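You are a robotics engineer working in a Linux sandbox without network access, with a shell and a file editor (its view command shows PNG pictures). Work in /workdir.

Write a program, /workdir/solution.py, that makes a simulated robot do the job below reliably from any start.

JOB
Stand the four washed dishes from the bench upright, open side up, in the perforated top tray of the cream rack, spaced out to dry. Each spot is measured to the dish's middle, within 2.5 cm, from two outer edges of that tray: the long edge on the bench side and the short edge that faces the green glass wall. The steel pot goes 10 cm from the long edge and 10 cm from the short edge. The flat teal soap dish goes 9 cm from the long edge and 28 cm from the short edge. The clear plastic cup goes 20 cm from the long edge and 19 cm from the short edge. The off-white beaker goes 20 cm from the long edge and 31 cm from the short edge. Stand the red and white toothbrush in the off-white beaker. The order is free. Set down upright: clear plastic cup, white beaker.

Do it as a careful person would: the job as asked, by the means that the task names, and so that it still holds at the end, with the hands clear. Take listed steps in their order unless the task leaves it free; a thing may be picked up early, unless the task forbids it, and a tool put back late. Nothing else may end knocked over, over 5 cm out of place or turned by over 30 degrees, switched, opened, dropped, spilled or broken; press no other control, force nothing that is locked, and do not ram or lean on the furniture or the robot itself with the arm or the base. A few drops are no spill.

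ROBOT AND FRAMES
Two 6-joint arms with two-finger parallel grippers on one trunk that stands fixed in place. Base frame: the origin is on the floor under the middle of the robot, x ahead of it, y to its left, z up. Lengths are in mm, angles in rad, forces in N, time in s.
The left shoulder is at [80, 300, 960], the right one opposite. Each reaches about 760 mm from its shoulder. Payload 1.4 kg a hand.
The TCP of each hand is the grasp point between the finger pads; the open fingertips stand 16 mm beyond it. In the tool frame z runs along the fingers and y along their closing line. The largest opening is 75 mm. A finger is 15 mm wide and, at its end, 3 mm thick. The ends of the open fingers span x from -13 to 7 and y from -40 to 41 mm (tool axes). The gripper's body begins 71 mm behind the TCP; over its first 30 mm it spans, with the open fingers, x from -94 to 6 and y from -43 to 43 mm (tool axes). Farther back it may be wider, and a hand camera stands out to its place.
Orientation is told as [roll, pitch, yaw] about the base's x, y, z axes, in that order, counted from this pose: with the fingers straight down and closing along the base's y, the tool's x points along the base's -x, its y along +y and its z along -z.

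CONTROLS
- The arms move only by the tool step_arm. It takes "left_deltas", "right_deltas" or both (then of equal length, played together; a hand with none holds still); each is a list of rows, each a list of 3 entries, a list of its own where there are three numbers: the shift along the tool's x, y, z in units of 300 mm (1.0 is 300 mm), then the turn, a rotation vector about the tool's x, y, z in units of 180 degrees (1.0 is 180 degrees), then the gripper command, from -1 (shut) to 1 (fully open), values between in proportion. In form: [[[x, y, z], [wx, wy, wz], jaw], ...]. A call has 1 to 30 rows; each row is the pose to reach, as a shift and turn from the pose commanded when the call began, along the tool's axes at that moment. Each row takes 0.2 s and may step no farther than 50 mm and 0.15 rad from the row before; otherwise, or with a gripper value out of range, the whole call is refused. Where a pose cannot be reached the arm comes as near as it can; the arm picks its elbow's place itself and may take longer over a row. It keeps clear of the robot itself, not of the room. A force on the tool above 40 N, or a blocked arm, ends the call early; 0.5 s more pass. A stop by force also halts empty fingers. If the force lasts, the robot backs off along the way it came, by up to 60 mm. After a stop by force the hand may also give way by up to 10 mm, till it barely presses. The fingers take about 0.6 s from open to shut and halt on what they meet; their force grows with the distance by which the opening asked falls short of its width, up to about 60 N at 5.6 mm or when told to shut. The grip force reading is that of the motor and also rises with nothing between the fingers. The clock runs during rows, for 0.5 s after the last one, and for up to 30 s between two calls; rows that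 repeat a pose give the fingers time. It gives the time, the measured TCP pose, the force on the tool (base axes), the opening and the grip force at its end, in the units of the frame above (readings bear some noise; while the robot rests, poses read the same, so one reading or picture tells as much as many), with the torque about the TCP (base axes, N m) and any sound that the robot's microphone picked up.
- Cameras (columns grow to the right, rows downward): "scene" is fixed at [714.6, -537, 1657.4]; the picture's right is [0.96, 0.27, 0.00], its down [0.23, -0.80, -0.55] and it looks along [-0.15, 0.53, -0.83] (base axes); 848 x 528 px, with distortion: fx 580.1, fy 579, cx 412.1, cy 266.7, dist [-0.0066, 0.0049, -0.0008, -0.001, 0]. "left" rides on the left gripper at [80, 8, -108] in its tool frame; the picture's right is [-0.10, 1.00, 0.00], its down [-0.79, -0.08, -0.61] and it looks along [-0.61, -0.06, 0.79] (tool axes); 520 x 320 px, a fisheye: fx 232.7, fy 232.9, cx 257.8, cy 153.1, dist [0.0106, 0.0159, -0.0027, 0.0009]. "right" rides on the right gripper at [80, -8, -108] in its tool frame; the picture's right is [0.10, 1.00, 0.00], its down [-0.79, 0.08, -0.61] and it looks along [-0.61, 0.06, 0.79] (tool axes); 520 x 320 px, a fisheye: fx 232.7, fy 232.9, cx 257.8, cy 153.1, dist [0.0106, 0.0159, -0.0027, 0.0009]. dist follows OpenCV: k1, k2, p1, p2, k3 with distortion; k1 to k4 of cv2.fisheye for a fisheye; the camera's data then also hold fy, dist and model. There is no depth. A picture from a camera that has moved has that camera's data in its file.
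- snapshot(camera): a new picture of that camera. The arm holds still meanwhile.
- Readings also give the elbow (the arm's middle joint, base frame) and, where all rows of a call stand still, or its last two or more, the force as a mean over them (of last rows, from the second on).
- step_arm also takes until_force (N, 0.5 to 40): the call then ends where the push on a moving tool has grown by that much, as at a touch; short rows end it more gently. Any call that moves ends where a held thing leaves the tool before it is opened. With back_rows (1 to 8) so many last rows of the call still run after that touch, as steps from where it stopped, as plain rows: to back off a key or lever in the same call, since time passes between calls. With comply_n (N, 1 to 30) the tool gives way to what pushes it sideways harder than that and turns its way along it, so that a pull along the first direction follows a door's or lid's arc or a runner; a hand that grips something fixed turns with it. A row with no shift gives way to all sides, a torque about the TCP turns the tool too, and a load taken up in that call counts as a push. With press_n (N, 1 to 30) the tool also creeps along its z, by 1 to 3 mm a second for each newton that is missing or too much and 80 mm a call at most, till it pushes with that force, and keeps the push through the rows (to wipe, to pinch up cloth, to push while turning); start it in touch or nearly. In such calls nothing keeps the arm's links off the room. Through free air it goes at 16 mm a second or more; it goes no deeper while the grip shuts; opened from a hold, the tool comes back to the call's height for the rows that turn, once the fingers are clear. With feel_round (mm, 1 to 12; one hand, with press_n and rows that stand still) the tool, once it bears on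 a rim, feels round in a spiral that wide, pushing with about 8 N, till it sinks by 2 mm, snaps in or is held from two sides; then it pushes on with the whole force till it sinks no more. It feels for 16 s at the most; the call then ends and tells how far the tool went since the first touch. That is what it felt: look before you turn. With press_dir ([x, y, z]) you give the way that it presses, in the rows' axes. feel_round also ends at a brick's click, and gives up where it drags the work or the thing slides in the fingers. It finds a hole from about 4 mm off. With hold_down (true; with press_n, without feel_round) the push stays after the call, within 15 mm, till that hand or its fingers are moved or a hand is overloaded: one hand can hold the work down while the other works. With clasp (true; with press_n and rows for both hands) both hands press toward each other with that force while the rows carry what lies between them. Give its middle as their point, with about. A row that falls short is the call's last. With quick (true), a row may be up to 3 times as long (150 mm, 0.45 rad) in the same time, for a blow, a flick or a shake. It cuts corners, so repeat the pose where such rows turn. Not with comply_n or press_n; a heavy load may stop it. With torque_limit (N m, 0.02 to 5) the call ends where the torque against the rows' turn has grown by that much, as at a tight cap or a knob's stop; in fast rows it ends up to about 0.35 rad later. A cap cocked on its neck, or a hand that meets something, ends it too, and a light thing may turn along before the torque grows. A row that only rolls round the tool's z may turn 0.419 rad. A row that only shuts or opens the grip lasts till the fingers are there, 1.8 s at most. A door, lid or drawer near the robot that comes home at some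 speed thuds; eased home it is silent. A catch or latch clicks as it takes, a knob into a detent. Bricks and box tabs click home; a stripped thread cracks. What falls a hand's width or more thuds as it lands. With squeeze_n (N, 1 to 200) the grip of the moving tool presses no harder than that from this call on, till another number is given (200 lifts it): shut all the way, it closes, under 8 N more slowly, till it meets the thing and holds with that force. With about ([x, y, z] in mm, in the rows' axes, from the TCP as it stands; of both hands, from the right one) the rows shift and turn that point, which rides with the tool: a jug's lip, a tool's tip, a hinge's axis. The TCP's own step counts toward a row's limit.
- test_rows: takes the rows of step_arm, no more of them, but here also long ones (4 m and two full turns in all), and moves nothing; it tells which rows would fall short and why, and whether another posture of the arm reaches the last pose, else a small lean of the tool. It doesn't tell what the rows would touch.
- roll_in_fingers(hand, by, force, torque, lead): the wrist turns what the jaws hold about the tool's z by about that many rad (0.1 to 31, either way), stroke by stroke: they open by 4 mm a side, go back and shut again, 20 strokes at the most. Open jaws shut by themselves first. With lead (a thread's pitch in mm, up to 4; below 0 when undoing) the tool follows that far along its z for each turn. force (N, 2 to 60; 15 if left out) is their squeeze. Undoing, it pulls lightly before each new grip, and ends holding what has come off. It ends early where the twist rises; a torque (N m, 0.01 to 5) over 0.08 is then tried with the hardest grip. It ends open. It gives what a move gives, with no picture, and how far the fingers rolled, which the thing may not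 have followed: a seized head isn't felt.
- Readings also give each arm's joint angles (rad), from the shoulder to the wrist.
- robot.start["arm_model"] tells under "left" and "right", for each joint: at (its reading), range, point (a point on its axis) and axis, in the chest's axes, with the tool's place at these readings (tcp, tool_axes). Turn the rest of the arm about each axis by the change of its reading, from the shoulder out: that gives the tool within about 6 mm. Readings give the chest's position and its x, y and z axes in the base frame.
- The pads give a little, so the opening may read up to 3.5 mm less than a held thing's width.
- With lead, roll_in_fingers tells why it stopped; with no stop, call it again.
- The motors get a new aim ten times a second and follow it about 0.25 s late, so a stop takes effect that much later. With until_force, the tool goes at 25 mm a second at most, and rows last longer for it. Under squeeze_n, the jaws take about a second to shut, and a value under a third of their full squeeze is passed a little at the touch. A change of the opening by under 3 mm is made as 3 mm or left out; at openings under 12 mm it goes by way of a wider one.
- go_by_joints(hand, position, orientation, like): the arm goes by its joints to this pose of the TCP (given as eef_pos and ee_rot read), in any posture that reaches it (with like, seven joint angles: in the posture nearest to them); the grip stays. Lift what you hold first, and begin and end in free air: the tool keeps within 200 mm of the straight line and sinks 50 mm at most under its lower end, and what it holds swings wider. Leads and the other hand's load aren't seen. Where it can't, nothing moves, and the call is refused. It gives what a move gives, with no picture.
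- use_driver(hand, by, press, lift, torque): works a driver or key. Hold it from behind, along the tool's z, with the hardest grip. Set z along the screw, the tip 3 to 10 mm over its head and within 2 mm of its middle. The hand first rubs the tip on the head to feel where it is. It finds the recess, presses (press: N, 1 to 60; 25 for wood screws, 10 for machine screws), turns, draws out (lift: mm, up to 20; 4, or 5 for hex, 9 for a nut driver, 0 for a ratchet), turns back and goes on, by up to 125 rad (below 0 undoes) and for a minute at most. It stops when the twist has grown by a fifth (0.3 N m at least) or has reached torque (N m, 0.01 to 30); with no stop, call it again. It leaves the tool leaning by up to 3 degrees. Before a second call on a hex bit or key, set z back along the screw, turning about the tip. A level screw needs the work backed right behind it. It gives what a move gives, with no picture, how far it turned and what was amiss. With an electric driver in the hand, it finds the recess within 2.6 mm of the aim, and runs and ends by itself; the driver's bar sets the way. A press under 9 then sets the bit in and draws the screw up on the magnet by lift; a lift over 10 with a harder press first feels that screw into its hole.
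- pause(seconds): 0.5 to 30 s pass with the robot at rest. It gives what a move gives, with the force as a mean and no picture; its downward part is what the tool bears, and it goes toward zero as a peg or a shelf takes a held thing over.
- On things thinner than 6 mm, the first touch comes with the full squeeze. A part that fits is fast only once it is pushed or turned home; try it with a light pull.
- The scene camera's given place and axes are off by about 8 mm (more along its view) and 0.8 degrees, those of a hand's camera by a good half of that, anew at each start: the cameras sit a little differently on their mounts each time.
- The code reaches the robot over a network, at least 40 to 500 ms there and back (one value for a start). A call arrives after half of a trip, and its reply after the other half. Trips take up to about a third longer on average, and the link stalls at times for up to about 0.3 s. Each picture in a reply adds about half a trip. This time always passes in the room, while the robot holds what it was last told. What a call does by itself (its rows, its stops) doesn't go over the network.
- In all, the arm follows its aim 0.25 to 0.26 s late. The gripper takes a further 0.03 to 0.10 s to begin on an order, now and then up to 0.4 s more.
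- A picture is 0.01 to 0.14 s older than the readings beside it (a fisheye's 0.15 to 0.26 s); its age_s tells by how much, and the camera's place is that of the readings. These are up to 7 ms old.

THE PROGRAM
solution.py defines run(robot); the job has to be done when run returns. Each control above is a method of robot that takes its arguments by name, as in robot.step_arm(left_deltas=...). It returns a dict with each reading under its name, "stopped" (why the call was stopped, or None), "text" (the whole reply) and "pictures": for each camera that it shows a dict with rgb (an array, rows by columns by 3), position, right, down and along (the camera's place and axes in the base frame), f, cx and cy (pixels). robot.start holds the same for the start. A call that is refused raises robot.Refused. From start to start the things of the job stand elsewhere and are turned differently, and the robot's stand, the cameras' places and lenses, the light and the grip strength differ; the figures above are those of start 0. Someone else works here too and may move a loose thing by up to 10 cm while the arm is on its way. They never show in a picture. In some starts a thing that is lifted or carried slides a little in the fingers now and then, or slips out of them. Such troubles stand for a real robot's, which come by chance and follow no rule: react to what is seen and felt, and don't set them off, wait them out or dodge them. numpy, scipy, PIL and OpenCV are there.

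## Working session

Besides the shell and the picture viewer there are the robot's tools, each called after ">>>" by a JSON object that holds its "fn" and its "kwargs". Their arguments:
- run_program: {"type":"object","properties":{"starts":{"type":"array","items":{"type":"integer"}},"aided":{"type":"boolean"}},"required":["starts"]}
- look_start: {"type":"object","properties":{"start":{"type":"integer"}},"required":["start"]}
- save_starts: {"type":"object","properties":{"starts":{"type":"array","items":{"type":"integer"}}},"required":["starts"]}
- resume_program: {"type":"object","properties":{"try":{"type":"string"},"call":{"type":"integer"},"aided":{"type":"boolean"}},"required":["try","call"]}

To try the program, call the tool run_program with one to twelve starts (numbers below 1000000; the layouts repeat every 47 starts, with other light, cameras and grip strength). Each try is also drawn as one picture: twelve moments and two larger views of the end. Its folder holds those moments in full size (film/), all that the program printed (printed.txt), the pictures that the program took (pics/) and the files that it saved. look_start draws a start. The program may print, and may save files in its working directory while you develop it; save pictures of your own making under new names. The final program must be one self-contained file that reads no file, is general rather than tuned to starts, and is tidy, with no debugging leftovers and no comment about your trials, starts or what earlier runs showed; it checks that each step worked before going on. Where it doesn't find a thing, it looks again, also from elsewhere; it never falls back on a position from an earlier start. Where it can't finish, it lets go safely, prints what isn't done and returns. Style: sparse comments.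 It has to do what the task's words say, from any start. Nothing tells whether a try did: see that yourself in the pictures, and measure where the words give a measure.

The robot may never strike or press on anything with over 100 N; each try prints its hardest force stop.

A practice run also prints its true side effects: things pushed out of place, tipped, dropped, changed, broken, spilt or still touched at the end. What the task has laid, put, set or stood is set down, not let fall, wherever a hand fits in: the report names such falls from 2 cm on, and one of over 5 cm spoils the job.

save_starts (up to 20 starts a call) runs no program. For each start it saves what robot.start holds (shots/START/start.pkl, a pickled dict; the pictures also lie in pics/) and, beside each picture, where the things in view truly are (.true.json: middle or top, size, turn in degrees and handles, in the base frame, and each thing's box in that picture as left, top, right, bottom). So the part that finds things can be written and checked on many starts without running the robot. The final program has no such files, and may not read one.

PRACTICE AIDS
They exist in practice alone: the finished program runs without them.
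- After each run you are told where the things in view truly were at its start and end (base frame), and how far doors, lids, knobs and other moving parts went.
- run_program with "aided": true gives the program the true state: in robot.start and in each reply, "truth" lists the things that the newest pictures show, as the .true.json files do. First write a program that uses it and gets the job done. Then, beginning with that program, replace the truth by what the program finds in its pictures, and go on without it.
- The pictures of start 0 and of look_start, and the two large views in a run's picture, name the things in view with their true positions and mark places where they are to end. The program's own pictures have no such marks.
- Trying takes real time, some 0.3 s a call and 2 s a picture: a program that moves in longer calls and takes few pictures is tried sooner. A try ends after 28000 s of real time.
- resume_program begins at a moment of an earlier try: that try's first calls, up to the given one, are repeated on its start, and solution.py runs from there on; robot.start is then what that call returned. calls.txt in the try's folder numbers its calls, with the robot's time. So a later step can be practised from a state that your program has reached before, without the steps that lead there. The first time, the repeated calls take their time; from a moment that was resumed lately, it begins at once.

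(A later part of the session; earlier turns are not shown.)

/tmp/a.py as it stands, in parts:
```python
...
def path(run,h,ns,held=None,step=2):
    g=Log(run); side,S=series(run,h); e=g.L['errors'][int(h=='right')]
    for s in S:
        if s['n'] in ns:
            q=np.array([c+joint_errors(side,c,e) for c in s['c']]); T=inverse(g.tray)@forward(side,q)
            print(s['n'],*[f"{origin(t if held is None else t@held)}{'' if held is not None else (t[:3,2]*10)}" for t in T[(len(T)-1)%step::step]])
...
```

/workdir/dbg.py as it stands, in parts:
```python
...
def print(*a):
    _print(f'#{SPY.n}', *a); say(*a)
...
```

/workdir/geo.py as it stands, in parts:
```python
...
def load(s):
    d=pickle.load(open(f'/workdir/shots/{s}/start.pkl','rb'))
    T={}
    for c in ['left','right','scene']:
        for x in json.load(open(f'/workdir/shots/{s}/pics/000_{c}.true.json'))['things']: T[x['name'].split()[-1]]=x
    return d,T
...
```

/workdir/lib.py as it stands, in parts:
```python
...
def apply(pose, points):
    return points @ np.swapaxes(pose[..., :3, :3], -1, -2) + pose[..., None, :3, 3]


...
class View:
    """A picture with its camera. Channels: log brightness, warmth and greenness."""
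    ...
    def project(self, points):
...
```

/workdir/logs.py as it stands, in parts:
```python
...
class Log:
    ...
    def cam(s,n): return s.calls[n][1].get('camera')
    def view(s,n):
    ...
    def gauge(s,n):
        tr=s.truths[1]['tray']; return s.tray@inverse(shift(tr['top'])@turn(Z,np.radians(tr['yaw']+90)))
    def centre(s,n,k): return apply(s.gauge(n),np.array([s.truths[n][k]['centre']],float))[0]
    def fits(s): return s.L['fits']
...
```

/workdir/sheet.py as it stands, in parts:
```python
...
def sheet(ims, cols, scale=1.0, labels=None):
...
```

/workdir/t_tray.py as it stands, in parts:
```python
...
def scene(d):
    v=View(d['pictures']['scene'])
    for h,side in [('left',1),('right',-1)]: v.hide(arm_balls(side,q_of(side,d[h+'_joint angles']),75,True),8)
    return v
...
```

View /workdir/v/b.png

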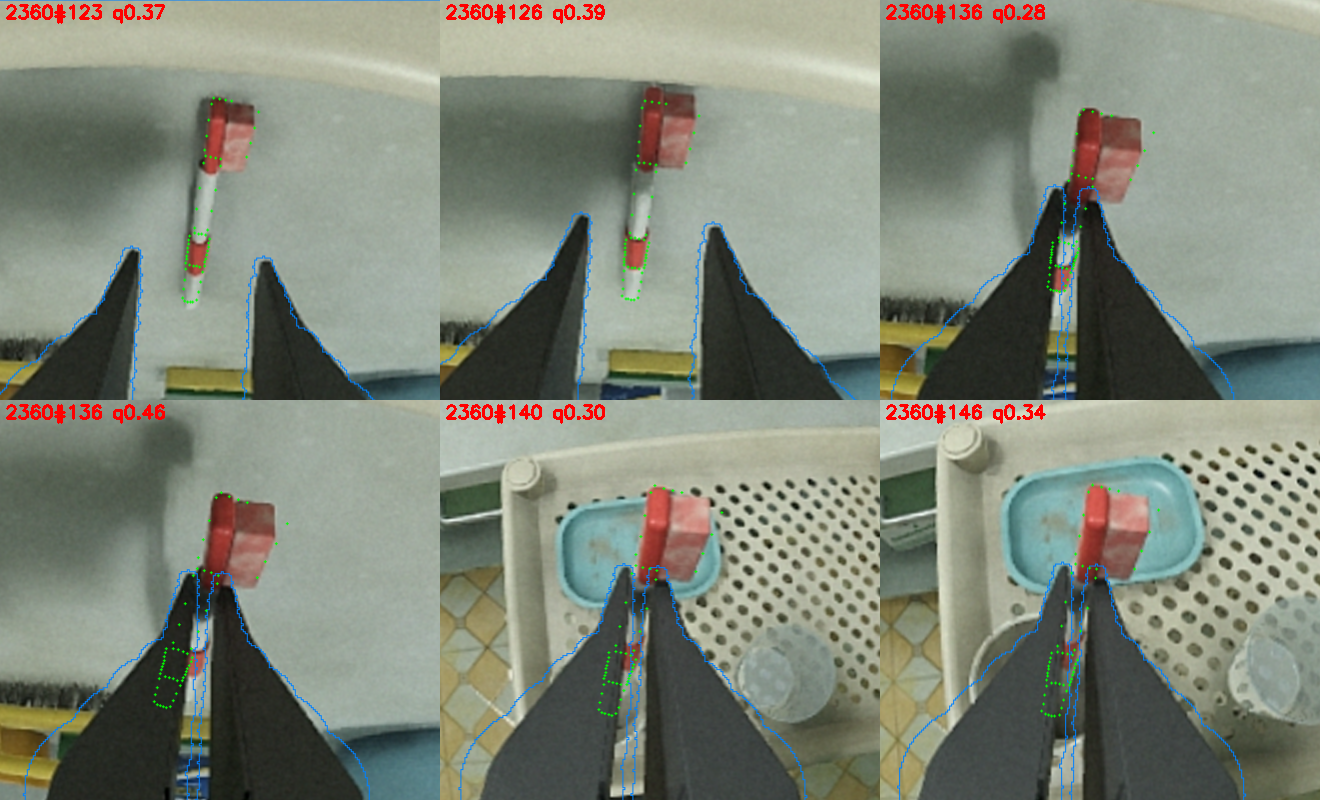

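View /workdir/v/a.png

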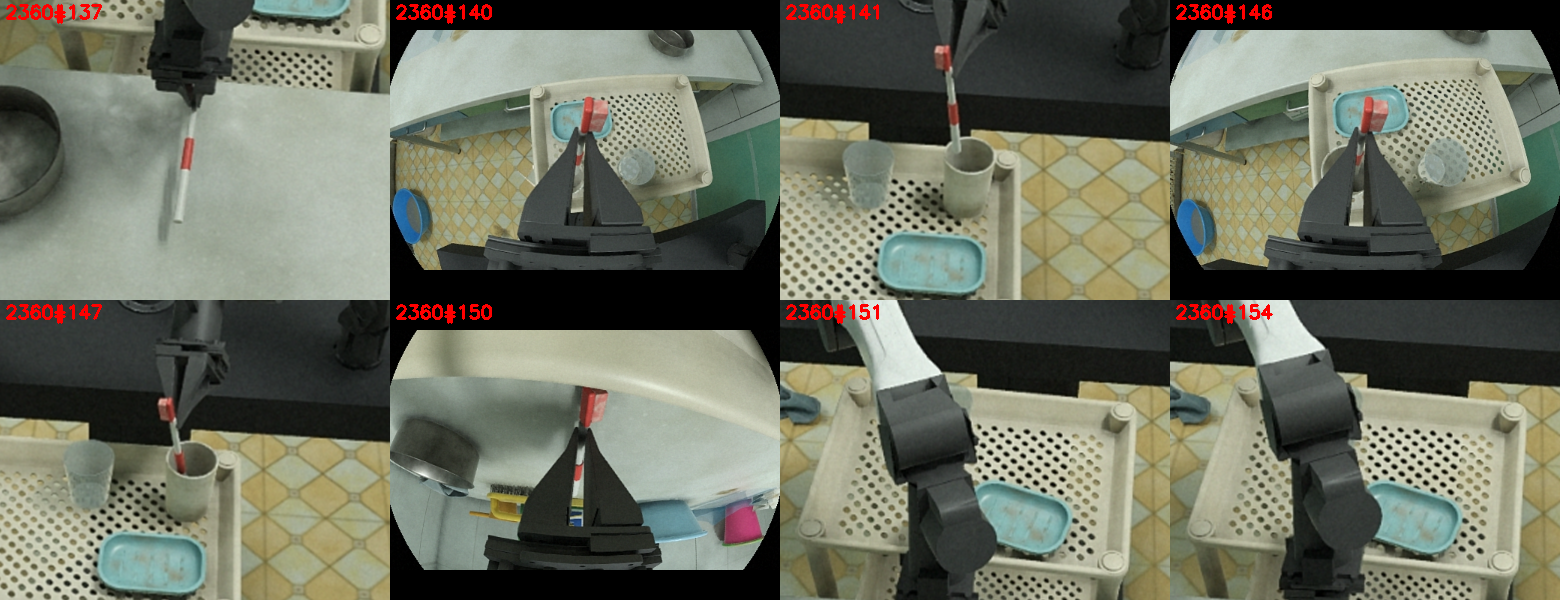

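```bash
cd /workdir; awk '{split($1,a,"#"); if (a[2]>=118 && a[2]<=194) print}' runs/023_start2459/dbg.txt | cut -c1-330
```

```text
#118    send 1 miss [-1.  -0.  -2.3] F [0.5, -0.6, -0.7] gap 58.8
#119    send 3 miss [ 0.3 -0.1 -0.5] F [-0.9, -0.9, 0.7] gap 58.8
#120    send 1 miss [ 0.5 -1.2  2.5] F [0.4, 0.1, 2.4] gap 58.8
#121    send 1 miss [ 0.5 -1.5  5.9] F [0.3, 0.2, 4.5] gap 58.8
#122    send 1 miss [0.2 0.  0.3] F [3.8, -0.3, 2.0] gap 58.8
#122 down [ 0.8 -1.6 -0.7]
#123    send 4 miss [ 0.5 -0.8 -0.2] F [-1.3, 0.1, 0.4] gap 74.7
#123 grip 75.0 gap 74.7 F 0.0 miss [ 0.5 -0.8 -0.2]
#124    send 3 miss [ 0.5 -0.3 -0.8] F [-0.2, -1.7, -2.5] gap 74.7
#125    send 2 miss [ 0.4 -0.1 -0. ] F [-5.1, -2.0, -0.3] gap 74.7
#126    send 21 miss [-0.1  1.7  2. ] F [0.5, -1.1, -3.8] gap 74.7
#127 SURVEY [('dish', [46.0, 86.0, 0.0], 'err [-0.9 -0.1  0.5] tilt 0/0'), ('beaker', [-64.0, 115.0, 0.0], 'err [ 0.1  1.4 -0.8] tilt 0/0'), ('pot', [288.0, -208.0, -20.0], 'err [ 0.4  2.  -0.2] tilt 0/0'), ('toothbrush', [275.0, -0.0, -20.0], 'err [-0.4 -0.1  0. ] tilt 90/90'), ('cup', [-66.0, 0.0, 0.0], 'err [-0.9  0.2  0.2] t
#127 PLAN toothbrush ('right', 'firm True open 34 place 3.7 tilt 40 askew 0', [-40.0, 0.0, 17.0])
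#128    send 12 miss [0.1 0.3 1. ] F [-9.3, -3.2, -2.0] gap 32.9
#129    send 6 miss [1.1 2.2 1.7] F [-2.4, -1.9, 0.8] gap 32.9
#131 fit 1 toothbrush q 0.43 seen 12 ev 3.9 moved [1.8 0.1 1.5 0.  0.  0.6] err [1.4 0.  1.5] tilt 90/90
#132    send 3 miss [2.1 1.2 2.1] F [0.4, 0.8, 0.0] gap 32.9
#134 fit 1 toothbrush q 0.45 seen 9 ev 3.3 moved [ 0.7 -2.4 -0.1  0.   0.   0.6] err [ 2.  -2.4  1.4] tilt 90/90
#135    send 2 miss [-1.5  0.2 -1.5] F [-9.0, -4.5, 0.3] gap 32.9
#136    send 2 miss [1.  0.5 1. ] F [-8.1, -4.2, 0.4] gap 32.9
#137    send 3 miss [1.9 0.3 2.9] F [-0.6, 1.3, 2.1] gap 32.9
#138    send 1 miss [ 0.8 -1.   0.7] F [-7.2, -2.5, 2.8] gap 32.6
#139    send 1 miss [ 1.4 -0.7  4.4] F [-1.2, -0.5, 2.5] gap 32.9
#140    send 1 miss [ 0.5 -0.1 -0. ] F [-8.7, -3.1, 0.4] gap 32.9
#140 down [ 1.9 -0.8 -2.5]
#141    send 1 miss [ 3.  -0.   0.4] F [9.6, 6.2, 0.7] gap 5.5
#141 grip 0 gap 5.5 F 53.7 miss [ 3.  -0.   0.4]
#142    send 11 miss [ 1.4 -0.1 -1.8] F [1.5, 0.9, -1.8] gap 6.3
#144 fit 2 toothbrush q 0.52 seen 14 ev 5.9 moved [-3.9 -0.1  0.9  0.1  3.  -0.3] err [ 0.  -0.6  0.5] tilt 90/88
#144 fit 2 toothbrush q 0.52 seen 14 ev 6.0 moved [-4.3 -0.1  0.9 -0.   3.1 -0.4] err [-0.3 -0.6  0.5] tilt 90/88
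#145    send 28 miss [-0.2 -1.   1. ] F [2.1, 1.0, -0.2] gap 6.3
#146    send 12 miss [ 0.5 -1.4  2.4] F [0.8, 5.1, 0.2] gap 6.3
#148 fit 2 toothbrush q 0.46 seen 16 ev 5.5 moved [ 2.2 -0.8 -1.   0.   0.3 -0.6] err [-1.7  1.6 -1.7] tilt 8/7
#148 fit 2 toothbrush q 0.49 seen 16 ev 6.1 moved [ 4.2 -0.7 -0.1  0.  -0.5 -0.5] err [-2.6  1.9 -3.6] tilt 8/8
#149    send 1 miss [-0.6 -0.3  5.6] F [-1.3, -6.8, -2.2] gap 6.3
#150    send 2 miss [-0.1  0.3  1.1] F [-0.1, -2.6, 0.3] gap 6.3
#151    send 8 miss [-0.1  0.9  1.4] F [0.9, 0.5, 1.7] gap 6.3
#152    send 5 miss [-1.4  0.7 -0.7] F [0.0, 0.4, 2.0] gap 6.3
#153    send 2 miss [-0.9  0.6 -0.8] F [-0.6, -0.3, 2.2] gap 6.3
#154    send 1 miss [-0.7  0.4  1.4] F [0.0, -0.4, 1.9] gap 6.3
#155    send 1 miss [0.1 0.7 4.6] F [0.7, 0.3, 4.1] gap 6.3
#156    send 1 miss [-0.6  0.3  0.3] F [0.2, -1.9, 0.8] gap 6.3
#156 down [-0.5  1.  -2.1]
#157    send 4 miss [-0.3  0.4 -0.8] F [-0.3, -1.2, 1.3] gap 34.0
#157 grip 34 gap 34.0 F 0.2 miss [-0.3  0.4 -0.8]
#158    send 3 miss [ 0.5  1.  -0.2] F [1.7, 1.4, -1.8] gap 34.0
#159    send 6 miss [0.1 0.1 3.1] F [0.5, -6.4, -2.8] gap 34.0
#160    send 28 miss [1.2 0.1 0.9] F [5.0, -2.4, 4.2] gap 34.0
#161 locate beaker  stayed 0.33 True
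#161 SURVEY [('dish', [46.0, 86.0, 0.0], 'err [-0.9 -0.   0.5] tilt 0/0'), ('beaker', [6.0, 136.0, 26.0], 'err [ 56.5  60.8 -15.4] tilt 0/88'), ('pot', [288.0, -208.0, -20.0], 'err [ 0.5  1.9 -0.2] tilt 0/0'), ('toothbrush', [-55.0, 104.0, 84.0], 'err [-0.4  7.  -0.3] tilt 28/28'), ('cup', [-66.0, 0.0, 0.0], 'err [-1.   0.2  0.2
#161 PLAN beaker ('left', 'firm True open 32.18 place 0.0 tilt 75 askew 0', [-25.0, -14.0, 90.0])
#162    send 11 miss [0.1 1.1 0.9] F [0.4, 1.4, -1.6] gap 32.9
#163    send 4 miss [0.3 0.5 0.6] F [0.4, 1.8, 0.6] gap 32.9
#165 fit 1 beaker q 0.25 seen 21 ev 2.4 moved [-1.5  2.1 -3.1  1.3  0.  -0. ] err [ 56.4  57.4 -13.9] tilt 0/88
#165 fit 1 beaker q 0.19 seen 23 ev 1.1 moved [ 2.3  3.5 -1.5  1.3  0.  -0. ] err [ 58.4  62.9 -37.9] tilt 0/88
#165 the beaker is not where it seemed to be
#166    send 4 miss [0.3 0.5 0.6] F [0.5, 1.7, 2.8] gap 32.9
#166 grip 32.18 gap 32.9 F 0.1 miss [0.3 0.5 0.6]
#167    send 2 miss [-0.  -0.   2.5] F [-0.5, 0.9, 2.7] gap 32.9
#168    send 2 miss [0.9 0.1 0.5] F [1.7, 2.0, -2.0] gap 32.9
#169    send 14 miss [ 2.7 -0.1 -0.7] F [0.4, 0.2, -1.8] gap 32.9
#170 SURVEY [('dish', [46.0, 86.0, 0.0], 'err [-0.8  0.1  0.5] tilt 0/0'), ('beaker', [6.0, 137.0, 26.0], 'err [ 56.5  60.8 -15.6] tilt 0/88'), ('pot', [288.0, -208.0, -20.0], 'err [ 0.5  1.9 -0.2] tilt 0/0'), ('toothbrush', [-105.0, 71.0, 0.0], 'err [-58.2 -22.8 -77. ] tilt 28/90'), ('cup', [-66.0, 0.0, 0.0], 'err [-0.9  0.2  0
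#170 PLAN beaker ('left', 'firm True open 32.18 place 8.8 tilt 75 askew 0', [-25.0, -14.0, 90.0])
#171    send 11 miss [-0.1  2.2  1.1] F [-2.1, 1.3, 2.5] gap 32.9
#172    send 4 miss [-0.8  0.7  1.2] F [1.6, 2.9, -0.3] gap 32.9
#174 fit 1 beaker q 0.24 seen 22 ev 2.3 moved [-0.9  2.6 -4.3  2.2 -0.  -0.1] err [ 56.8  56.4 -14.8] tilt 0/88
#174 fit 1 beaker q 0.20 seen 24 ev 1.3 moved [ 2.5  3.5 -0.4  1.4  0.  -0. ] err [ 58.7  61.9 -38.1] tilt 0/88
#174 the beaker is not where it seemed to be
#175    send 4 miss [-1.   0.6  1.1] F [0.5, 1.9, 2.3] gap 32.9
#175 grip 32.18 gap 32.9 F 0.0 miss [-1.   0.6  1.1]
#176    send 2 miss [-0.7 -0.4  2. ] F [1.3, -1.2, -4.2] gap 32.9
#177    send 3 miss [-1.1 -0.9  3.1] F [4.3, 1.2, -4.2] gap 32.9
#178    send 14 miss [ 4.6 -0.6  2.4] F [2.2, 1.4, 1.4] gap 32.9
#179 SURVEY [('dish', [46.0, 86.0, 0.0], 'err [-0.9  0.1  0.5] tilt 0/0'), ('beaker', [8.0, 137.0, 26.0], 'err [ 58.1  61.2 -15.6] tilt 0/88'), ('pot', [288.0, -208.0, -20.0], 'err [ 0.3  1.9 -0.2] tilt 0/0'), ('toothbrush', [-105.0, 70.0, 0.0], 'err [-58.2 -23.6 -77. ] tilt 28/90'), ('cup', [-66.0, 0.0, 0.0], 'err [-0.9  0.2  0
#179 PLAN beaker ('left', 'firm True open 32.18 place 8.9 tilt 73 askew 0', [-22.0, -18.0, 90.0])
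#180    send 11 miss [-4.2  1.4 -1.3] F [-2.6, -2.1, 1.0] gap 32.9
#181    send 5 miss [-1.9  0.2 -0.8] F [-0.2, 2.5, 3.0] gap 32.9
#183 fit 1 beaker q 0.27 seen 22 ev 2.9 moved [-5.8 -2.7 -0.7 -0.8  0.   0. ] err [60.5 61.  -9.8] tilt 0/88
#183 fit 1 beaker q 0.17 seen 23 ev 0.6 moved [ 4.2 -1.1 -3.3  0.   0.  -0. ] err [ 56.1  64.  -39.9] tilt 0/88
#184    send 3 miss [-3.2 -0.7  0.5] F [-0.5, 0.6, -0.8] gap 32.9
#186 fit 1 beaker q 0.26 seen 22 ev 2.7 moved [-2.6  1.3 -4.  -1.8  0.   0.1] err [59.2 56.2 -7.3] tilt 0/88
#186 fit 1 beaker q 0.18 seen 21 ev 0.6 moved [-1.8  0.4  1.5 -0.   0.   0. ] err [ 61.3  59.7 -33.7] tilt 0/88
#187    send 2 miss [-2.6 -0.3  0. ] F [0.4, 2.5, 2.9] gap 32.9
#188    send 1 miss [-2.4 -0.8 -1.2] F [-1.6, 0.9, 4.2] gap 32.9
#189    send 1 miss [ 1.  -0.2 -2.3] F [-2.0, -0.6, 1.0] gap 32.9
#190    send 1 miss [ 1.2  0.2 -1.2] F [2.1, -1.0, -4.6] gap 32.9
#191    send 3 miss [ 0.4 -0.6 -0.9] F [-2.0, 1.1, 2.6] gap 32.9
#192    send 1 miss [ 2.2 -1.  -2.4] F [0.5, 0.3, -1.4] gap 0.0
#192 grip 0 gap 0.0 F 0.1 miss [ 2.2 -1.  -2.4]
#192 the fingers missed the beaker
#193    send 4 miss [ 2.4 -1.1 -2.1] F [0.0, 1.3, 0.1] gap 31.8
#193 grip 32.18 gap 31.8 F 0.1 miss [ 2.4 -1.1 -2.1]
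#194    send 2 miss [ 1.5 -0.4 -0.3] F [-0.7, 1.3, -0.5] gap 31.8
```

View /workdir/runs/023_start2459/film.png

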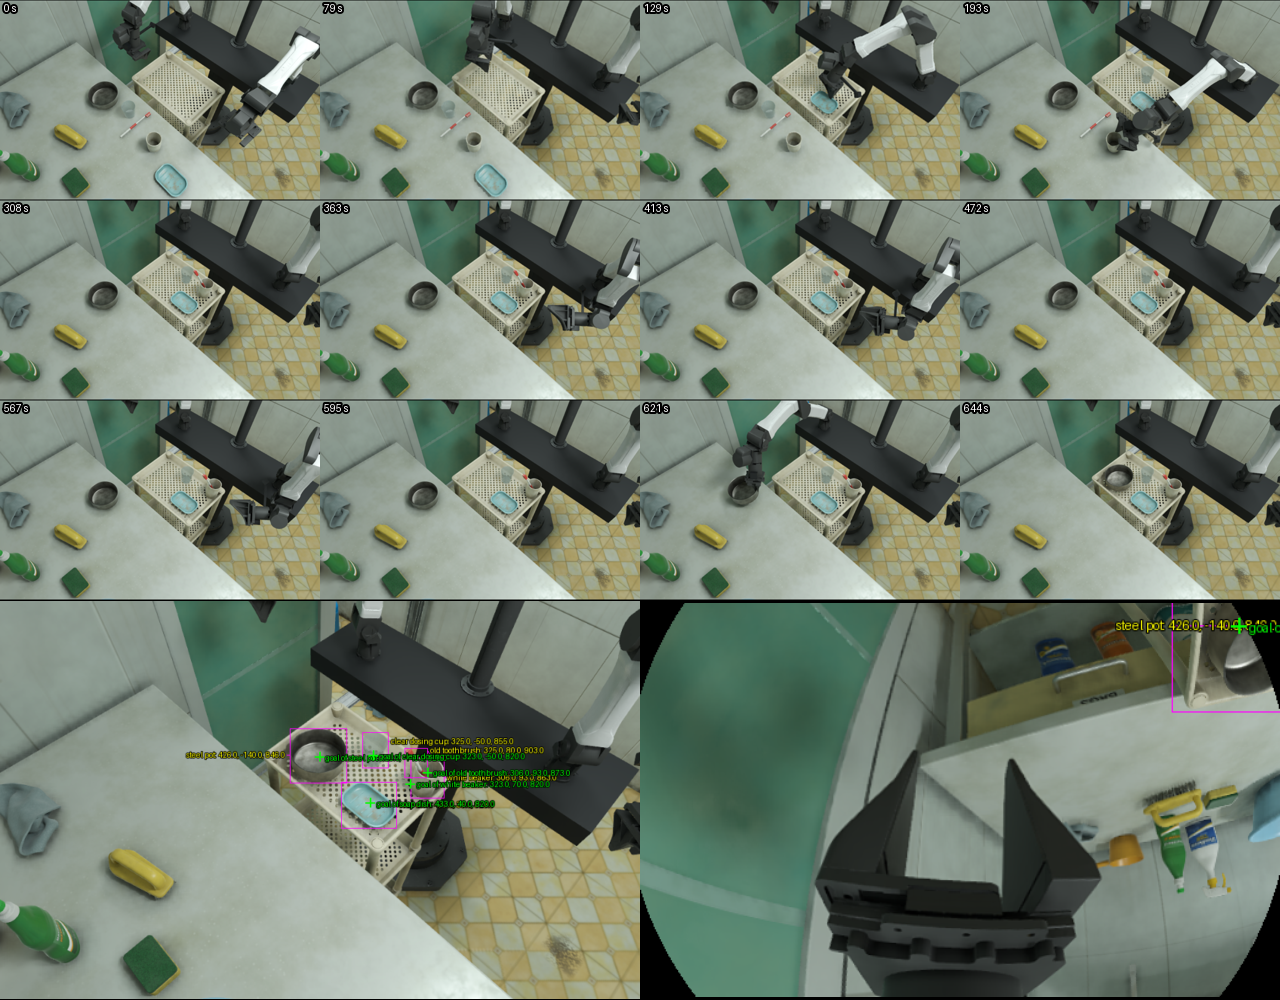

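```bash
cd /workdir; grep -v "   send" runs/023_start2654/dbg.txt | awk '{split($1,a,"#"); if (a[2]>=118) print}' | cut -c1-400;  awk '{split($1,a,"#"); if (a[2]>=143 && a[2]<=153 || a[2]>=174 && a[2]<=186) print}' runs/023_start2654/dbg.txt | grep send
```

```text
#118 down [ 2.5 -1.1  0.1]
#119 grip 75.0 gap 74.6 F 0.1 miss [ 0.1 -0.2  0.1]
#123 SURVEY [('dish', [45.0, 90.0, 0.0], 'err [-0.8  0.1  0.5] tilt 0/0'), ('beaker', [-64.0, 117.0, 0.0], 'err [-1.9  0.4 -0.8] tilt 0/0'), ('pot', [288.0, -209.0, -20.0], 'err [-0.3  1.1 -0.2] tilt 0/0'), ('toothbrush', [274.0, 0.0, -20.0], 'err [-1.3  0.1  0. ] tilt 90/90'), ('cup', [-63.0, 0.0, 0.0], 'err [-0.2  0.4  0.2] tilt 0/0')]
#123 PLAN toothbrush ('left', 'firm True open 34 place 3.8 tilt 35 askew 0', [-40.0, 0.0, 18.0])
#127 unchanged -0.07 [274.0, 0.0, -15.0]
#127 the toothbrush has been moved
#128 grip 34 gap 35.6 F 0.0 miss [1.7 0.2 2.6]
#132 SURVEY [('dish', [45.0, 90.0, 0.0], 'err [-0.8  0.1  0.5] tilt 0/0'), ('beaker', [-63.0, 117.0, 0.0], 'err [-1.3 -0.1 -0.8] tilt 0/0'), ('pot', [288.0, -209.0, -20.0], 'err [-0.4  1.1 -0.2] tilt 0/0'), ('toothbrush', [275.0, -71.0, -20.0], 'err [-1.8 -0.3  0. ] tilt 90/90'), ('cup', [-63.0, 1.0, 0.0], 'err [-0.   0.5  0.2] tilt 0/0')]
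#132 PLAN toothbrush ('right', 'firm True open 34 place 3.5 tilt 32 askew 0', [-54.0, 0.0, 18.0])
#136 fit 1 toothbrush q 0.45 seen 15 ev 5.0 moved [ 2.9 -1.   5.2  0.   0.  -0.5] err [ 1.4 -0.3  5.2] tilt 90/90
#139 fit 1 toothbrush q 0.43 seen 15 ev 4.7 moved [ 1.6 -2.5  1.3  0.   0.  -0.3] err [ 3.6 -2.3  6.5] tilt 90/90
#146 down [-2.6 -0.9 -2.4]
#147 grip 0 gap 14.0 F 20.5 miss [ 0.3 -0.1  0.5]
#150 fit 2 toothbrush q 0.31 seen 24 ev 4.1 moved [ 3.2  1.2  6.   0.1 -4.9  0.8] err [ 6.9 -5.  10.8] tilt 90/86
#150 fit 2 toothbrush q 0.30 seen 23 ev 3.7 moved [ 3.8  1.2  5.8 -0.4 -5.   0.8] err [ 7.5 -4.7 10.5] tilt 90/86
#151 STOPPED stopped in row 4 (right hand): the held thing left the tool; the commanded pose is now the measured one
#151 TEXT ['stopped in row 4 (right hand): the held thing left the tool; the commanded pose is now the measured one']
#151 the right arm was stopped: stopped in row 4 (right hand): the held thing left the tool; the commanded pose is now the measured one
#152 grip 34 gap 34.1 F 0.1 miss [-0.1  0.2  0.1]
#156 locate toothbrush  stayed 0.02 True
#156 SURVEY [('dish', [45.0, 90.0, 0.0], 'err [-0.8  0.1  0.5] tilt 0/0'), ('beaker', [-63.0, 117.0, 0.0], 'err [-0.7 -0.4 -0.8] tilt 0/0'), ('pot', [288.0, -209.0, -20.0], 'err [-0.5  1.1 -0.2] tilt 0/0'), ('toothbrush', [249.0, -65.0, -20.0], 'err [-3.7  3.2  0. ] tilt 90/90'), ('cup', [-63.0, 0.0, 0.0], 'err [-0.2  0.4  0.2] tilt 0/0')]
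#156 PLAN toothbrush ('right', 'firm True open 34 place 4.3 tilt 30 askew 10', [-39.0, 1.0, 18.0])
#160 fit 1 toothbrush q 0.50 seen 13 ev 5.2 moved [ 4.1  0.7  4.7  0.   0.  -4. ] err [-0.3  6.   4.7] tilt 90/90
#163 fit 1 toothbrush q 0.43 seen 13 ev 4.2 moved [ 1.4 -3.2  2.6  0.   0.  -0.2] err [2.4 3.9 7.3] tilt 90/90
#169 down [-0.5 -1.  -2.3]
#170 grip 0 gap 6.1 F 24.7 miss [ 0.7 -0.4  0.3]
#173 fit 2 toothbrush q 0.24 seen 14 ev 1.4 moved [ 0.8  0.4 -0.5  0.2  0.4 -0.2] err [ 8.8 -2.2  5.9] tilt 89/89
#173 fit 2 toothbrush q 0.35 seen 24 ev 5.1 moved [-21.9   3.2 -22.5   0.5  23.5   2.4] err [-12.   -5.7 -16.3] tilt 89/66
#177 fit 2 toothbrush q 0.35 seen 25 ev 5.5 moved [ 1.9 -0.5 -0.5 -0.3 -0.3  0.1] err [ 32.8 -10.7  13.6] tilt 27/6
#177 fit 2 toothbrush q 0.35 seen 25 ev 5.5 moved [ 2.1 -0.5 -0.5 -0.3 -0.3  0.1] err [ 32.8 -10.7  13.5] tilt 27/6
#182 the right arm is held up by something
#185 fit 2 toothbrush q 0.29 seen 24 ev 3.5 moved [-1.7  0.4  0.3  0.4  3.4  0.1] err [ 35.8 -13.4  13.3] tilt 31/12
#185 fit 2 toothbrush q 0.35 seen 25 ev 5.5 moved [13.5  1.  -6.9  0.5 -0.7  0.7] err [ 43.8 -11.7  -1. ] tilt 31/10
#189 fit 2 toothbrush q 0.27 seen 24 ev 3.2 moved [0.3 0.6 2.1 0.3 1.2 0.5] err [-12.4   3.6 -33.7] tilt 125/89
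#189 fit 2 toothbrush q 0.26 seen 24 ev 2.8 moved [-2.   0.7  1.4  0.2  1.7  0.4] err [-14.4   2.6 -34.5] tilt 125/89
#189 unchanged 0.47 [45.0, 90.0, 8.0]
#189 unchanged 0.14 [-63.0, 117.0, 42.0]
#192 fit 2 toothbrush q 0.28 seen 24 ev 3.3 moved [ 0.7  0.2 -1.5  0.1 -1.1 -0.1] err [-11.3   5.3 -34.5] tilt 128/87
#192 fit 2 toothbrush q 0.29 seen 24 ev 3.8 moved [ 6.   0.3 -3.2  0.5 -2.4 -0.1] err [ -6.7   7.9 -36. ] tilt 128/86
#192 unchanged 0.47 [45.0, 90.0, 8.0]
#196 fit 2 toothbrush q 0.26 seen 24 ev 2.8 moved [ 0.2 -0.3  2.4 -0.1  1.   0.1] err [-13.1   7.2 -33.5] tilt 125/89
#196 fit 2 toothbrush q 0.26 seen 24 ev 2.8 moved [ 0.1 -0.2  2.5 -0.1  1.1  0.1] err [-13.1   7.2 -33.5] tilt 125/89
#196 unchanged 0.47 [45.0, 90.0, 8.0]
#203 down [ 1.7  0.3 11.9]
#204 TEXT ['heard: thud']
#204 grip 34 gap 34.1 F 0.0 miss [-0.5 -0.2  1.1]
#207 grip 34 gap 34.1 F 0.1 miss [-3.7 -0.4 -4.3]
#211 locate beaker  stayed 0.22 True
#211 locate toothbrush  stayed 0.07 True
#211 SURVEY [('dish', [46.0, 82.0, 0.0], 'err [-0.5  0.7  0.5] tilt 0/0'), ('beaker', [-42.0, 108.0, 0.0], 'err [ 0.9  0.8 -0.8] tilt 0/0'), ('pot', [288.0, -209.0, -20.0], 'err [ 0.8  1.1 -0.2] tilt 0/0'), ('toothbrush', [268.0, -42.0, -20.0], 'err [-1.1 -1.5 -2. ] tilt 90/90'), ('cup', [-63.0, 0.0, 0.0], 'err [0.3 0.1 0.2] tilt 0/0')]
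#211 PLAN beaker ('left', 'firm True open 75.0 place 0.0 tilt 0 askew 0', [0.0, 0.0, 54.0])
#215 fit 1 beaker q 0.45 seen 27 ev 8.6 moved [-4.9 -1.4  0.3  0.   0.   0. ] err [-4.  -0.6 -0.5] tilt 0/0
#218 fit 1 beaker q 0.47 seen 28 ev 9.5 moved [-1.4  1.5  2.6  0.   0.   0. ] err [-5.4  0.9  2.2] tilt 0/0
#221 grip 0 gap 58.2 F 9.5 miss [-0.8  1.  -3.1]
#224 fit 2 beaker q 0.50 seen 17 ev 6.7 moved [ 2.8 -0.5  1.7 -0.6 -0.8  1.5] err [-4.3  1.2  1.5] tilt 1/0
#224 fit 2 beaker q 0.51 seen 18 ev 7.2 moved [ 3.2 -1.   1.5 -0.9 -1.  -6.5] err [-4.   0.9  1.3] tilt 1/1
#228 fit 2 beaker q 0.46 seen 18 ev 6.3 moved [ 0.  -0.1  0.1 -0.1 -0.1  1.6] err [-3.8 -0.5  2.1] tilt 1/0
#228 fit 2 beaker q 0.47 seen 18 ev 6.3 moved [ 0.1 -0.   0.  -0.  -0.1  1.9] err [-3.7 -0.5  2. ] tilt 1/0
#234 down [0.7 0.3 1.8]
#235 grip 75.0 gap 75.0 F 0.0 miss [-0.2  0.1 -0.5]
#239 SURVEY [('dish', [46.0, 81.0, 0.0], 'err [-0.   0.   0.5] tilt 0/0'), ('beaker', [-63.0, 119.0, 0.0], 'err [-1.3  0.1 -0.8] tilt 0/0'), ('pot', [288.0, -209.0, -20.0], 'err [ 0.8  1.1 -0.2] tilt 0/0'), ('toothbrush', [268.0, -42.0, -20.0], 'err [-1.  -1.4 -2. ] tilt 90/90'), ('cup', [-62.0, -0.0, 0.0], 'err [ 1.1 -0.   0.2] tilt 0/0')]
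#239 PLAN toothbrush ('right', 'firm True open 34 place 4.5 tilt 28 askew 0', [-74.0, 0.0, 18.0])
#243 fit 1 toothbrush q 0.45 seen 15 ev 5.1 moved [ 4.4 -2.7  6.7  0.   0.  -0.2] err [ 4.2 -1.6  4.7] tilt 90/90
#246 fit 1 toothbrush q 0.44 seen 15 ev 4.9 moved [ 2.  -5.7  2.9  0.   0.  -0.5] err [ 8.7 -5.5  7.5] tilt 90/90
#254 down [-3.   1.1 -3.3]
#255 grip 0 gap 13.1 F 23.4 miss [-1.3 -0.   0.4]
#258 fit 2 toothbrush q 0.21 seen 16 ev 1.2 moved [ 0.7 -1.9 -4.2 -0.1  3.6 -1.4] err [11.  -9.3  2. ] tilt 89/85
#258 fit 2 toothbrush q 0.33 seen 19 ev 3.8 moved [-10.8   8.  -14.    1.1   5.    4.4] err [-4.1 -6.5 -7.6] tilt 89/84
#262 fit 2 toothbrush q 0.18 seen 20 ev 0.6 moved [ 0.6 -0.6 -0.8 -0.2  0.6 -0.2] err [ 19.  -14.2  17. ] tilt 13/7
#262 fit 2 toothbrush q 0.32 seen 19 ev 3.7 moved [  6.8  -1.2  34.9  -1.5 -17.1  -0.2] err [-16.5 -13.5  14.3] tilt 13/21
#268 down [-0.7  0.2  2.2]
#269 grip 34 gap 34.1 F 0.0 miss [-0.2  0.  -1.3]
#273 locate beaker  stayed 0.27 True
#273 locate toothbrush  stayed 0.07 False
#275 locate toothbrush hand stayed 0.37 True
#276 SURVEY [('dish', [46.0, 81.0, 0.0], 'err [0.  0.  0.5] tilt 0/0'), ('beaker', [-65.0, 112.0, 0.0], 'err [ 6.4  1.6 -0.8] tilt 0/0'), ('pot', [288.0, -209.0, -20.0], 'err [ 0.7  1.1 -0.2] tilt 0/0'), ('toothbrush', [-52.0, 104.0, 84.0], 'err [ -4.1 -22.8  -2.3] tilt 18/28'), ('cup', [-62.0, -0.0, 0.0], 'err [ 0.8 -0.2  0.2] tilt 0/0')]
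#276 PLAN steel pot ('right', 'firm True open 48.56 place 0.0 tilt 30 askew 0', [-41.0, 52.0, 41.0])
#280 fit 1 steel pot q 0.44 seen 25 ev 7.8 moved [ 3.5 -3.8 -0.5  0.   0.   0. ] err [ 4.2 -2.8 -0.8] tilt 0/0
#283 fit 1 steel pot q 0.44 seen 24 ev 7.5 moved [ 3.4 -3.  -0.2  0.   0.   0. ] err [ 7.6 -5.8 -1. ] tilt 0/0
#286 grip 0 gap 4.3 F 58.0 miss [ 1.8 -2.   0.9]
#290 fit 2 steel pot q 0.31 seen 40 ev 6.9 moved [ 4.5  5.3 -5.1  2.1  2.2  2.5] err [26.6 -7.4 -2.7] tilt 2/3
#290 fit 2 steel pot q 0.31 seen 39 ev 6.7 moved [ 4.   5.8 -4.7  2.4  2.1  2.8] err [26.1 -7.  -2.3] tilt 2/3
#294 fit 2 steel pot q 0.42 seen 45 ev 12.7 moved [-2.  -1.2  5.7  2.4 -6.4 -4.1] err [ 2.   1.4 -1.4] tilt 5/6
#294 fit 2 steel pot q 0.43 seen 46 ev 13.5 moved [-3.8  1.   5.6  3.5 -5.7  5.3] err [ 0.   1.2 -1.5] tilt 5/6
#300 down [ 2.   3.9 -2.6]
#301 grip 48.56 gap 48.2 F 0.1 miss [4.9 4.6 2.1]
#305 unchanged 0.68 [0.0, -0.0, 0.0]
#305 locate beaker  stayed 0.27 True
#305 locate toothbrush  stayed 0.00 True
#305 SURVEY [('dish', [46.0, 81.0, 0.0], 'err [0.  0.  0.5] tilt 0/0'), ('beaker', [95.0, -92.0, 26.0], 'err [ 170.2 -244.2  -15.4] tilt 0/88'), ('pot', [35.0, -85.0, 0.0], 'err [ 1.4  0.5 -0.2] tilt 0/0'), ('toothbrush', [-105.0, 111.0, 0.0], 'err [-63.2 -12.9 -79. ] tilt 18/90'), ('cup', [-62.0, -0.0, 0.0], 'err [ 1.  -0.   0.2] tilt 0/0')]
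#305 PLAN beaker ('right', 'firm True open 32.18 place 9.0 tilt 78 askew 0', [-29.0, 2.0, 89.0])
#309 fit 1 beaker q 0.12 seen 20 ev -0.6 moved [ 2.6 -2.5  0.  -1.8  0.   0.1] err [ 169.1 -244.4  -17.9] tilt 0/88
#309 fit 1 beaker q 0.12 seen 18 ev -0.7 moved [ 5.7  1.1  1.8 -1.   0.   0. ] err [ 168.2 -242.5  -21.2] tilt 0/88
#309 the beaker is not where it seemed to be
#310 grip 32.18 gap 32.2 F 0.0 miss [2.5 0.2 1.3]
#314 locate beaker  stayed 0.28 True
#314 SURVEY [('dish', [46.0, 81.0, 0.0], 'err [ 0.  -0.   0.5] tilt 0/0'), ('beaker', [38.0, -161.0, 26.0], 'err [ 151.5 -269.8  -15.4] tilt 0/88'), ('pot', [36.0, -85.0, 0.0], 'err [ 2.4  1.1 -0.2] tilt 0/0'), ('toothbrush', [-104.0, 112.0, 0.0], 'err [-62.6 -12.7 -79. ] tilt 18/90'), ('cup', [-62.0, 0.0, 0.0], 'err [1.2 0.1 0.2] tilt 0/0')]
#314 PLAN beaker None
#314 Not in place: beaker, toothbrush
#314 time 819 cpu 97
#143    send 3 miss [-2.3 -1.  -2. ] F [-4.1, -3.1, 1.2] gap 34.8
#144    send 1 miss [-2.2 -1.   1.3] F [1.0, -0.1, 3.4] gap 34.8
#145    send 1 miss [-2.2 -1.   4.5] F [3.9, 1.9, 4.6] gap 34.8
#146    send 1 miss [-0.4  0.1  0.2] F [-1.3, -0.8, 1.8] gap 34.8
#147    send 1 miss [ 0.3 -0.1  0.5] F [-6.3, -4.1, 1.1] gap 14.0
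#148    send 11 miss [-1.6  0.2 -2.5] F [0.7, -0.2, -2.5] gap 14.0
#152    send 4 miss [-0.1  0.2  0.1] F [-1.7, -0.7, 0.0] gap 34.1
#153    send 4 miss [-2.5  0.9  1.8] F [13.7, 6.3, 3.2] gap 34.1
#174    send 27 miss [-1.   0.9 -0.3] F [2.9, 7.0, 3.4] gap 6.2
#175    send 10 miss [-1.2 -2.1  0.1] F [0.4, 6.7, 2.3] gap 6.2
#178    send 1 miss [-0.7 -0.4  5.6] F [0.4, 1.9, 0.1] gap 6.2
#179    send 2 miss [-0.6  0.7  3.4] F [0.2, 0.5, 1.8] gap 6.2
#180    send 1 miss [-0.4 -0.4 -0.5] F [0.1, 4.1, 2.2] gap 6.2
#181    send 8 miss [-0.7 -1.4  2. ] F [1.3, 3.1, -0.1] gap 6.2
#182    send 6 miss [ 6.8 -1.4 19.9] F [1.1, 1.2, 6.4] gap 6.2
#183    send 6 miss [ 0.2 -1.1 -2.3] F [-0.4, -7.2, -3.4] gap 6.2
#186    send 29 miss [ 0.4 -0.3  4.2] F [-1.1, 0.0, 1.3] gap 6.2
```

View /workdir/runs/023_start2654/film.png

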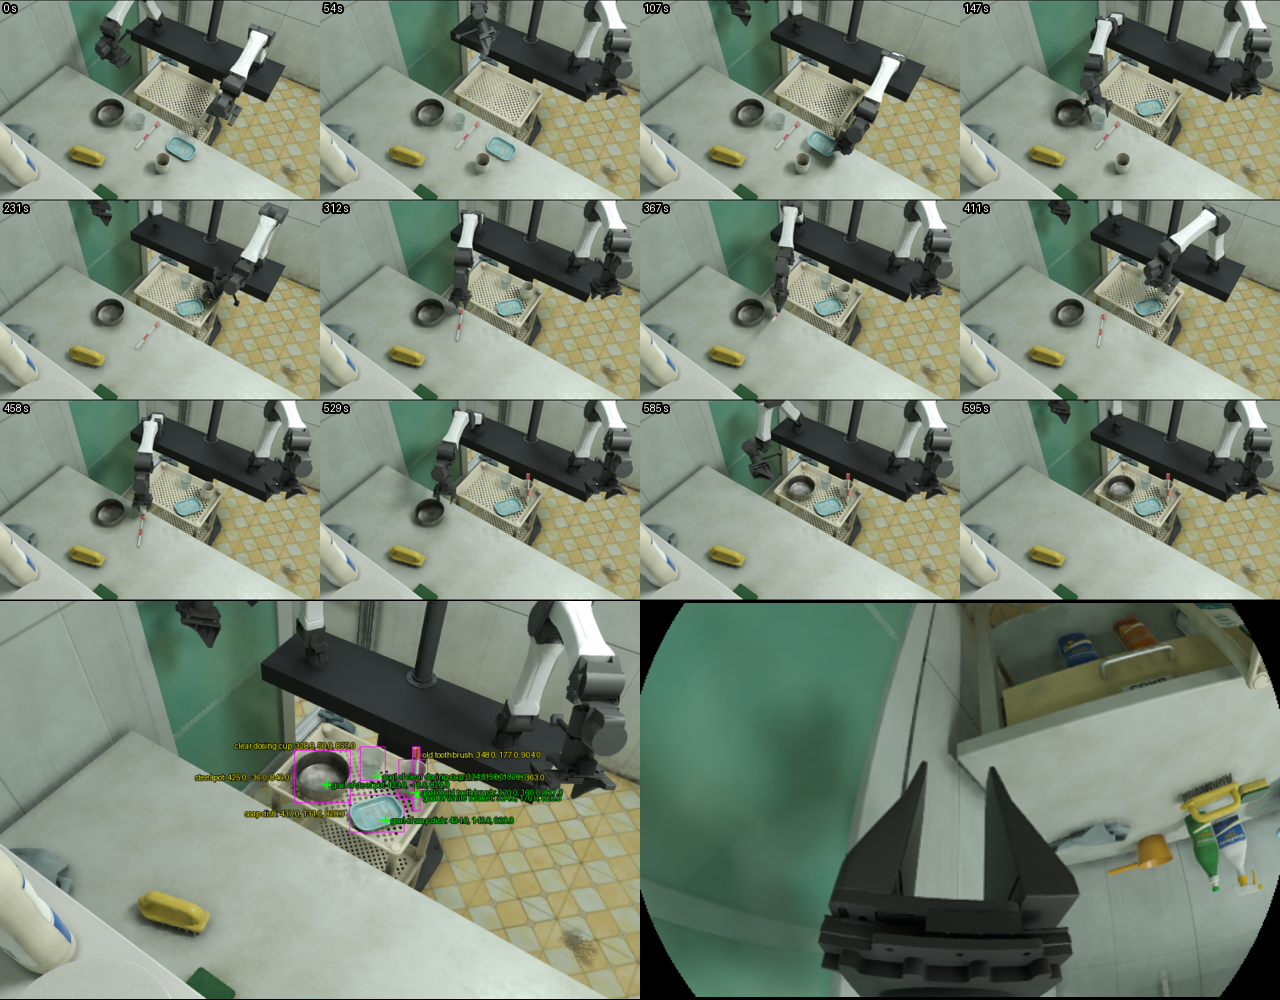

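```bash
cd /workdir; python3 -c "
import json,glob
t=json.load(open(glob.glob('shots/0/pics/*scene.true.json')[0]))
for x in (t if isinstance(t,list) else t.get('things',t)):
  if 'brush' in x['name'] or 'beaker' in x['name']: print(x)
"; cat > t_brushviews.py <<'E'
from logs import *
import os
items=[]
for run in sorted(os.listdir('runs')):
    if not os.path.exists(f'runs/{run}/log.pkl') or int(run[:3])<13 or 16<=int(run[:3])<=22: continue
    try: g=Log(run)
    except Exception as e: print(run,e); continue
    last=None
    for f in g.fits():
        if f[1]!='toothbrush' or f[0]==last: continue
        last=n=f[0]
        if g.cam(n+1)!='scene': continue
        two=len(f[2])==2
        tr=g.truths[n+1]['toothbrush']
        h=g.view(n); s=g.view(n+1)
        items.append(dict(run=run,n=n,held=two,hand=g.calls[n][2]['pictures'][g.cam(n)],scene=g.calls[n+1][2]['pictures']['scene'],hpose=h.pose,spose=s.pose,hclear=h.clear,sclear=s.clear,tool=h.tool,gap=h.gap,side=1 if g.cam(n)=='left' else -1,
            guess=f[3],found=[x[4] for x in g.fits() if x[0]==n],truth=tr,centre=g.centre(n+1,'toothbrush'),gauge=g.gauge(n),tray=g.tray,state=g.L['state'].get(n+1),read=g.reads[n],errors=g.L['errors']))
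    print(run,len(items))
pickle.dump(items,open('brushviews.pkl','wb'))
E
python3 t_brushviews.py
```

```text
{'name': 'white beaker', 'centre': [737.0, 40.0, 843.0], 'size': [62.0, 60.0, 85.0], 'yaw': 60.0, 'tilt': 0, 'foot_top_z': [800.0, 885.0], 'box': [500, 231, 543, 286]}
{'name': 'old toothbrush', 'centre': [665.0, -47.0, 805.0], 'size': [17.0, 11.0, 175.0], 'yaw': -90.0, 'tilt': 90, 'foot_top_z': [799.0, 811.0], 'box': [414, 286, 516, 321]}
013_start105 4
013_start148 4
013_start17 8
013_start190 12
013_start24 16
013_start52 20
013_start6 24
013_start60 28
014_start1005 32
014_start1052 36
015_start1414 40
015_start1466 44
015_start1525 48
015_start1574 48
015_start1623 52
015_start1673 56
015_start1723 60
015_start1772 64
015_start1828 68
015_start1879 72
023_start2360 80
023_start2411 84
023_start2459 88
023_start2507 92
023_start2557 98
023_start2605 102
023_start2654 117
023_start2705 121
023_start2753 125
023_start2802 129
```

```bash
cd /workdir && cat > t_b1.py <<'E'
from logs import *
I=pickle.load(open('brushviews.pkl','rb'))
ims=[];lab=[]
for it in I[::5][:24]:
    v=View(it['hand']); v.pose=it['hpose']
    p=it['found'][0][0]
    c=v.project(apply(p,np.array([[-60,3,4.7]])))[0]
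    im=cv2.resize(it['hand']['rgb'][...,::-1],None,fx=3,fy=3,interpolation=cv2.INTER_CUBIC)
    ims.append(cv2.getRectSubPix(im,(250,400),tuple((c*3+[0,30]).tolist()))); lab.append(f"{it['run'][9:]}#{it['n']}")
cv2.imwrite('v/a.png',sheet(ims,8,labels=lab))
E
python3 t_b1.py
```

```text
(no output)
```

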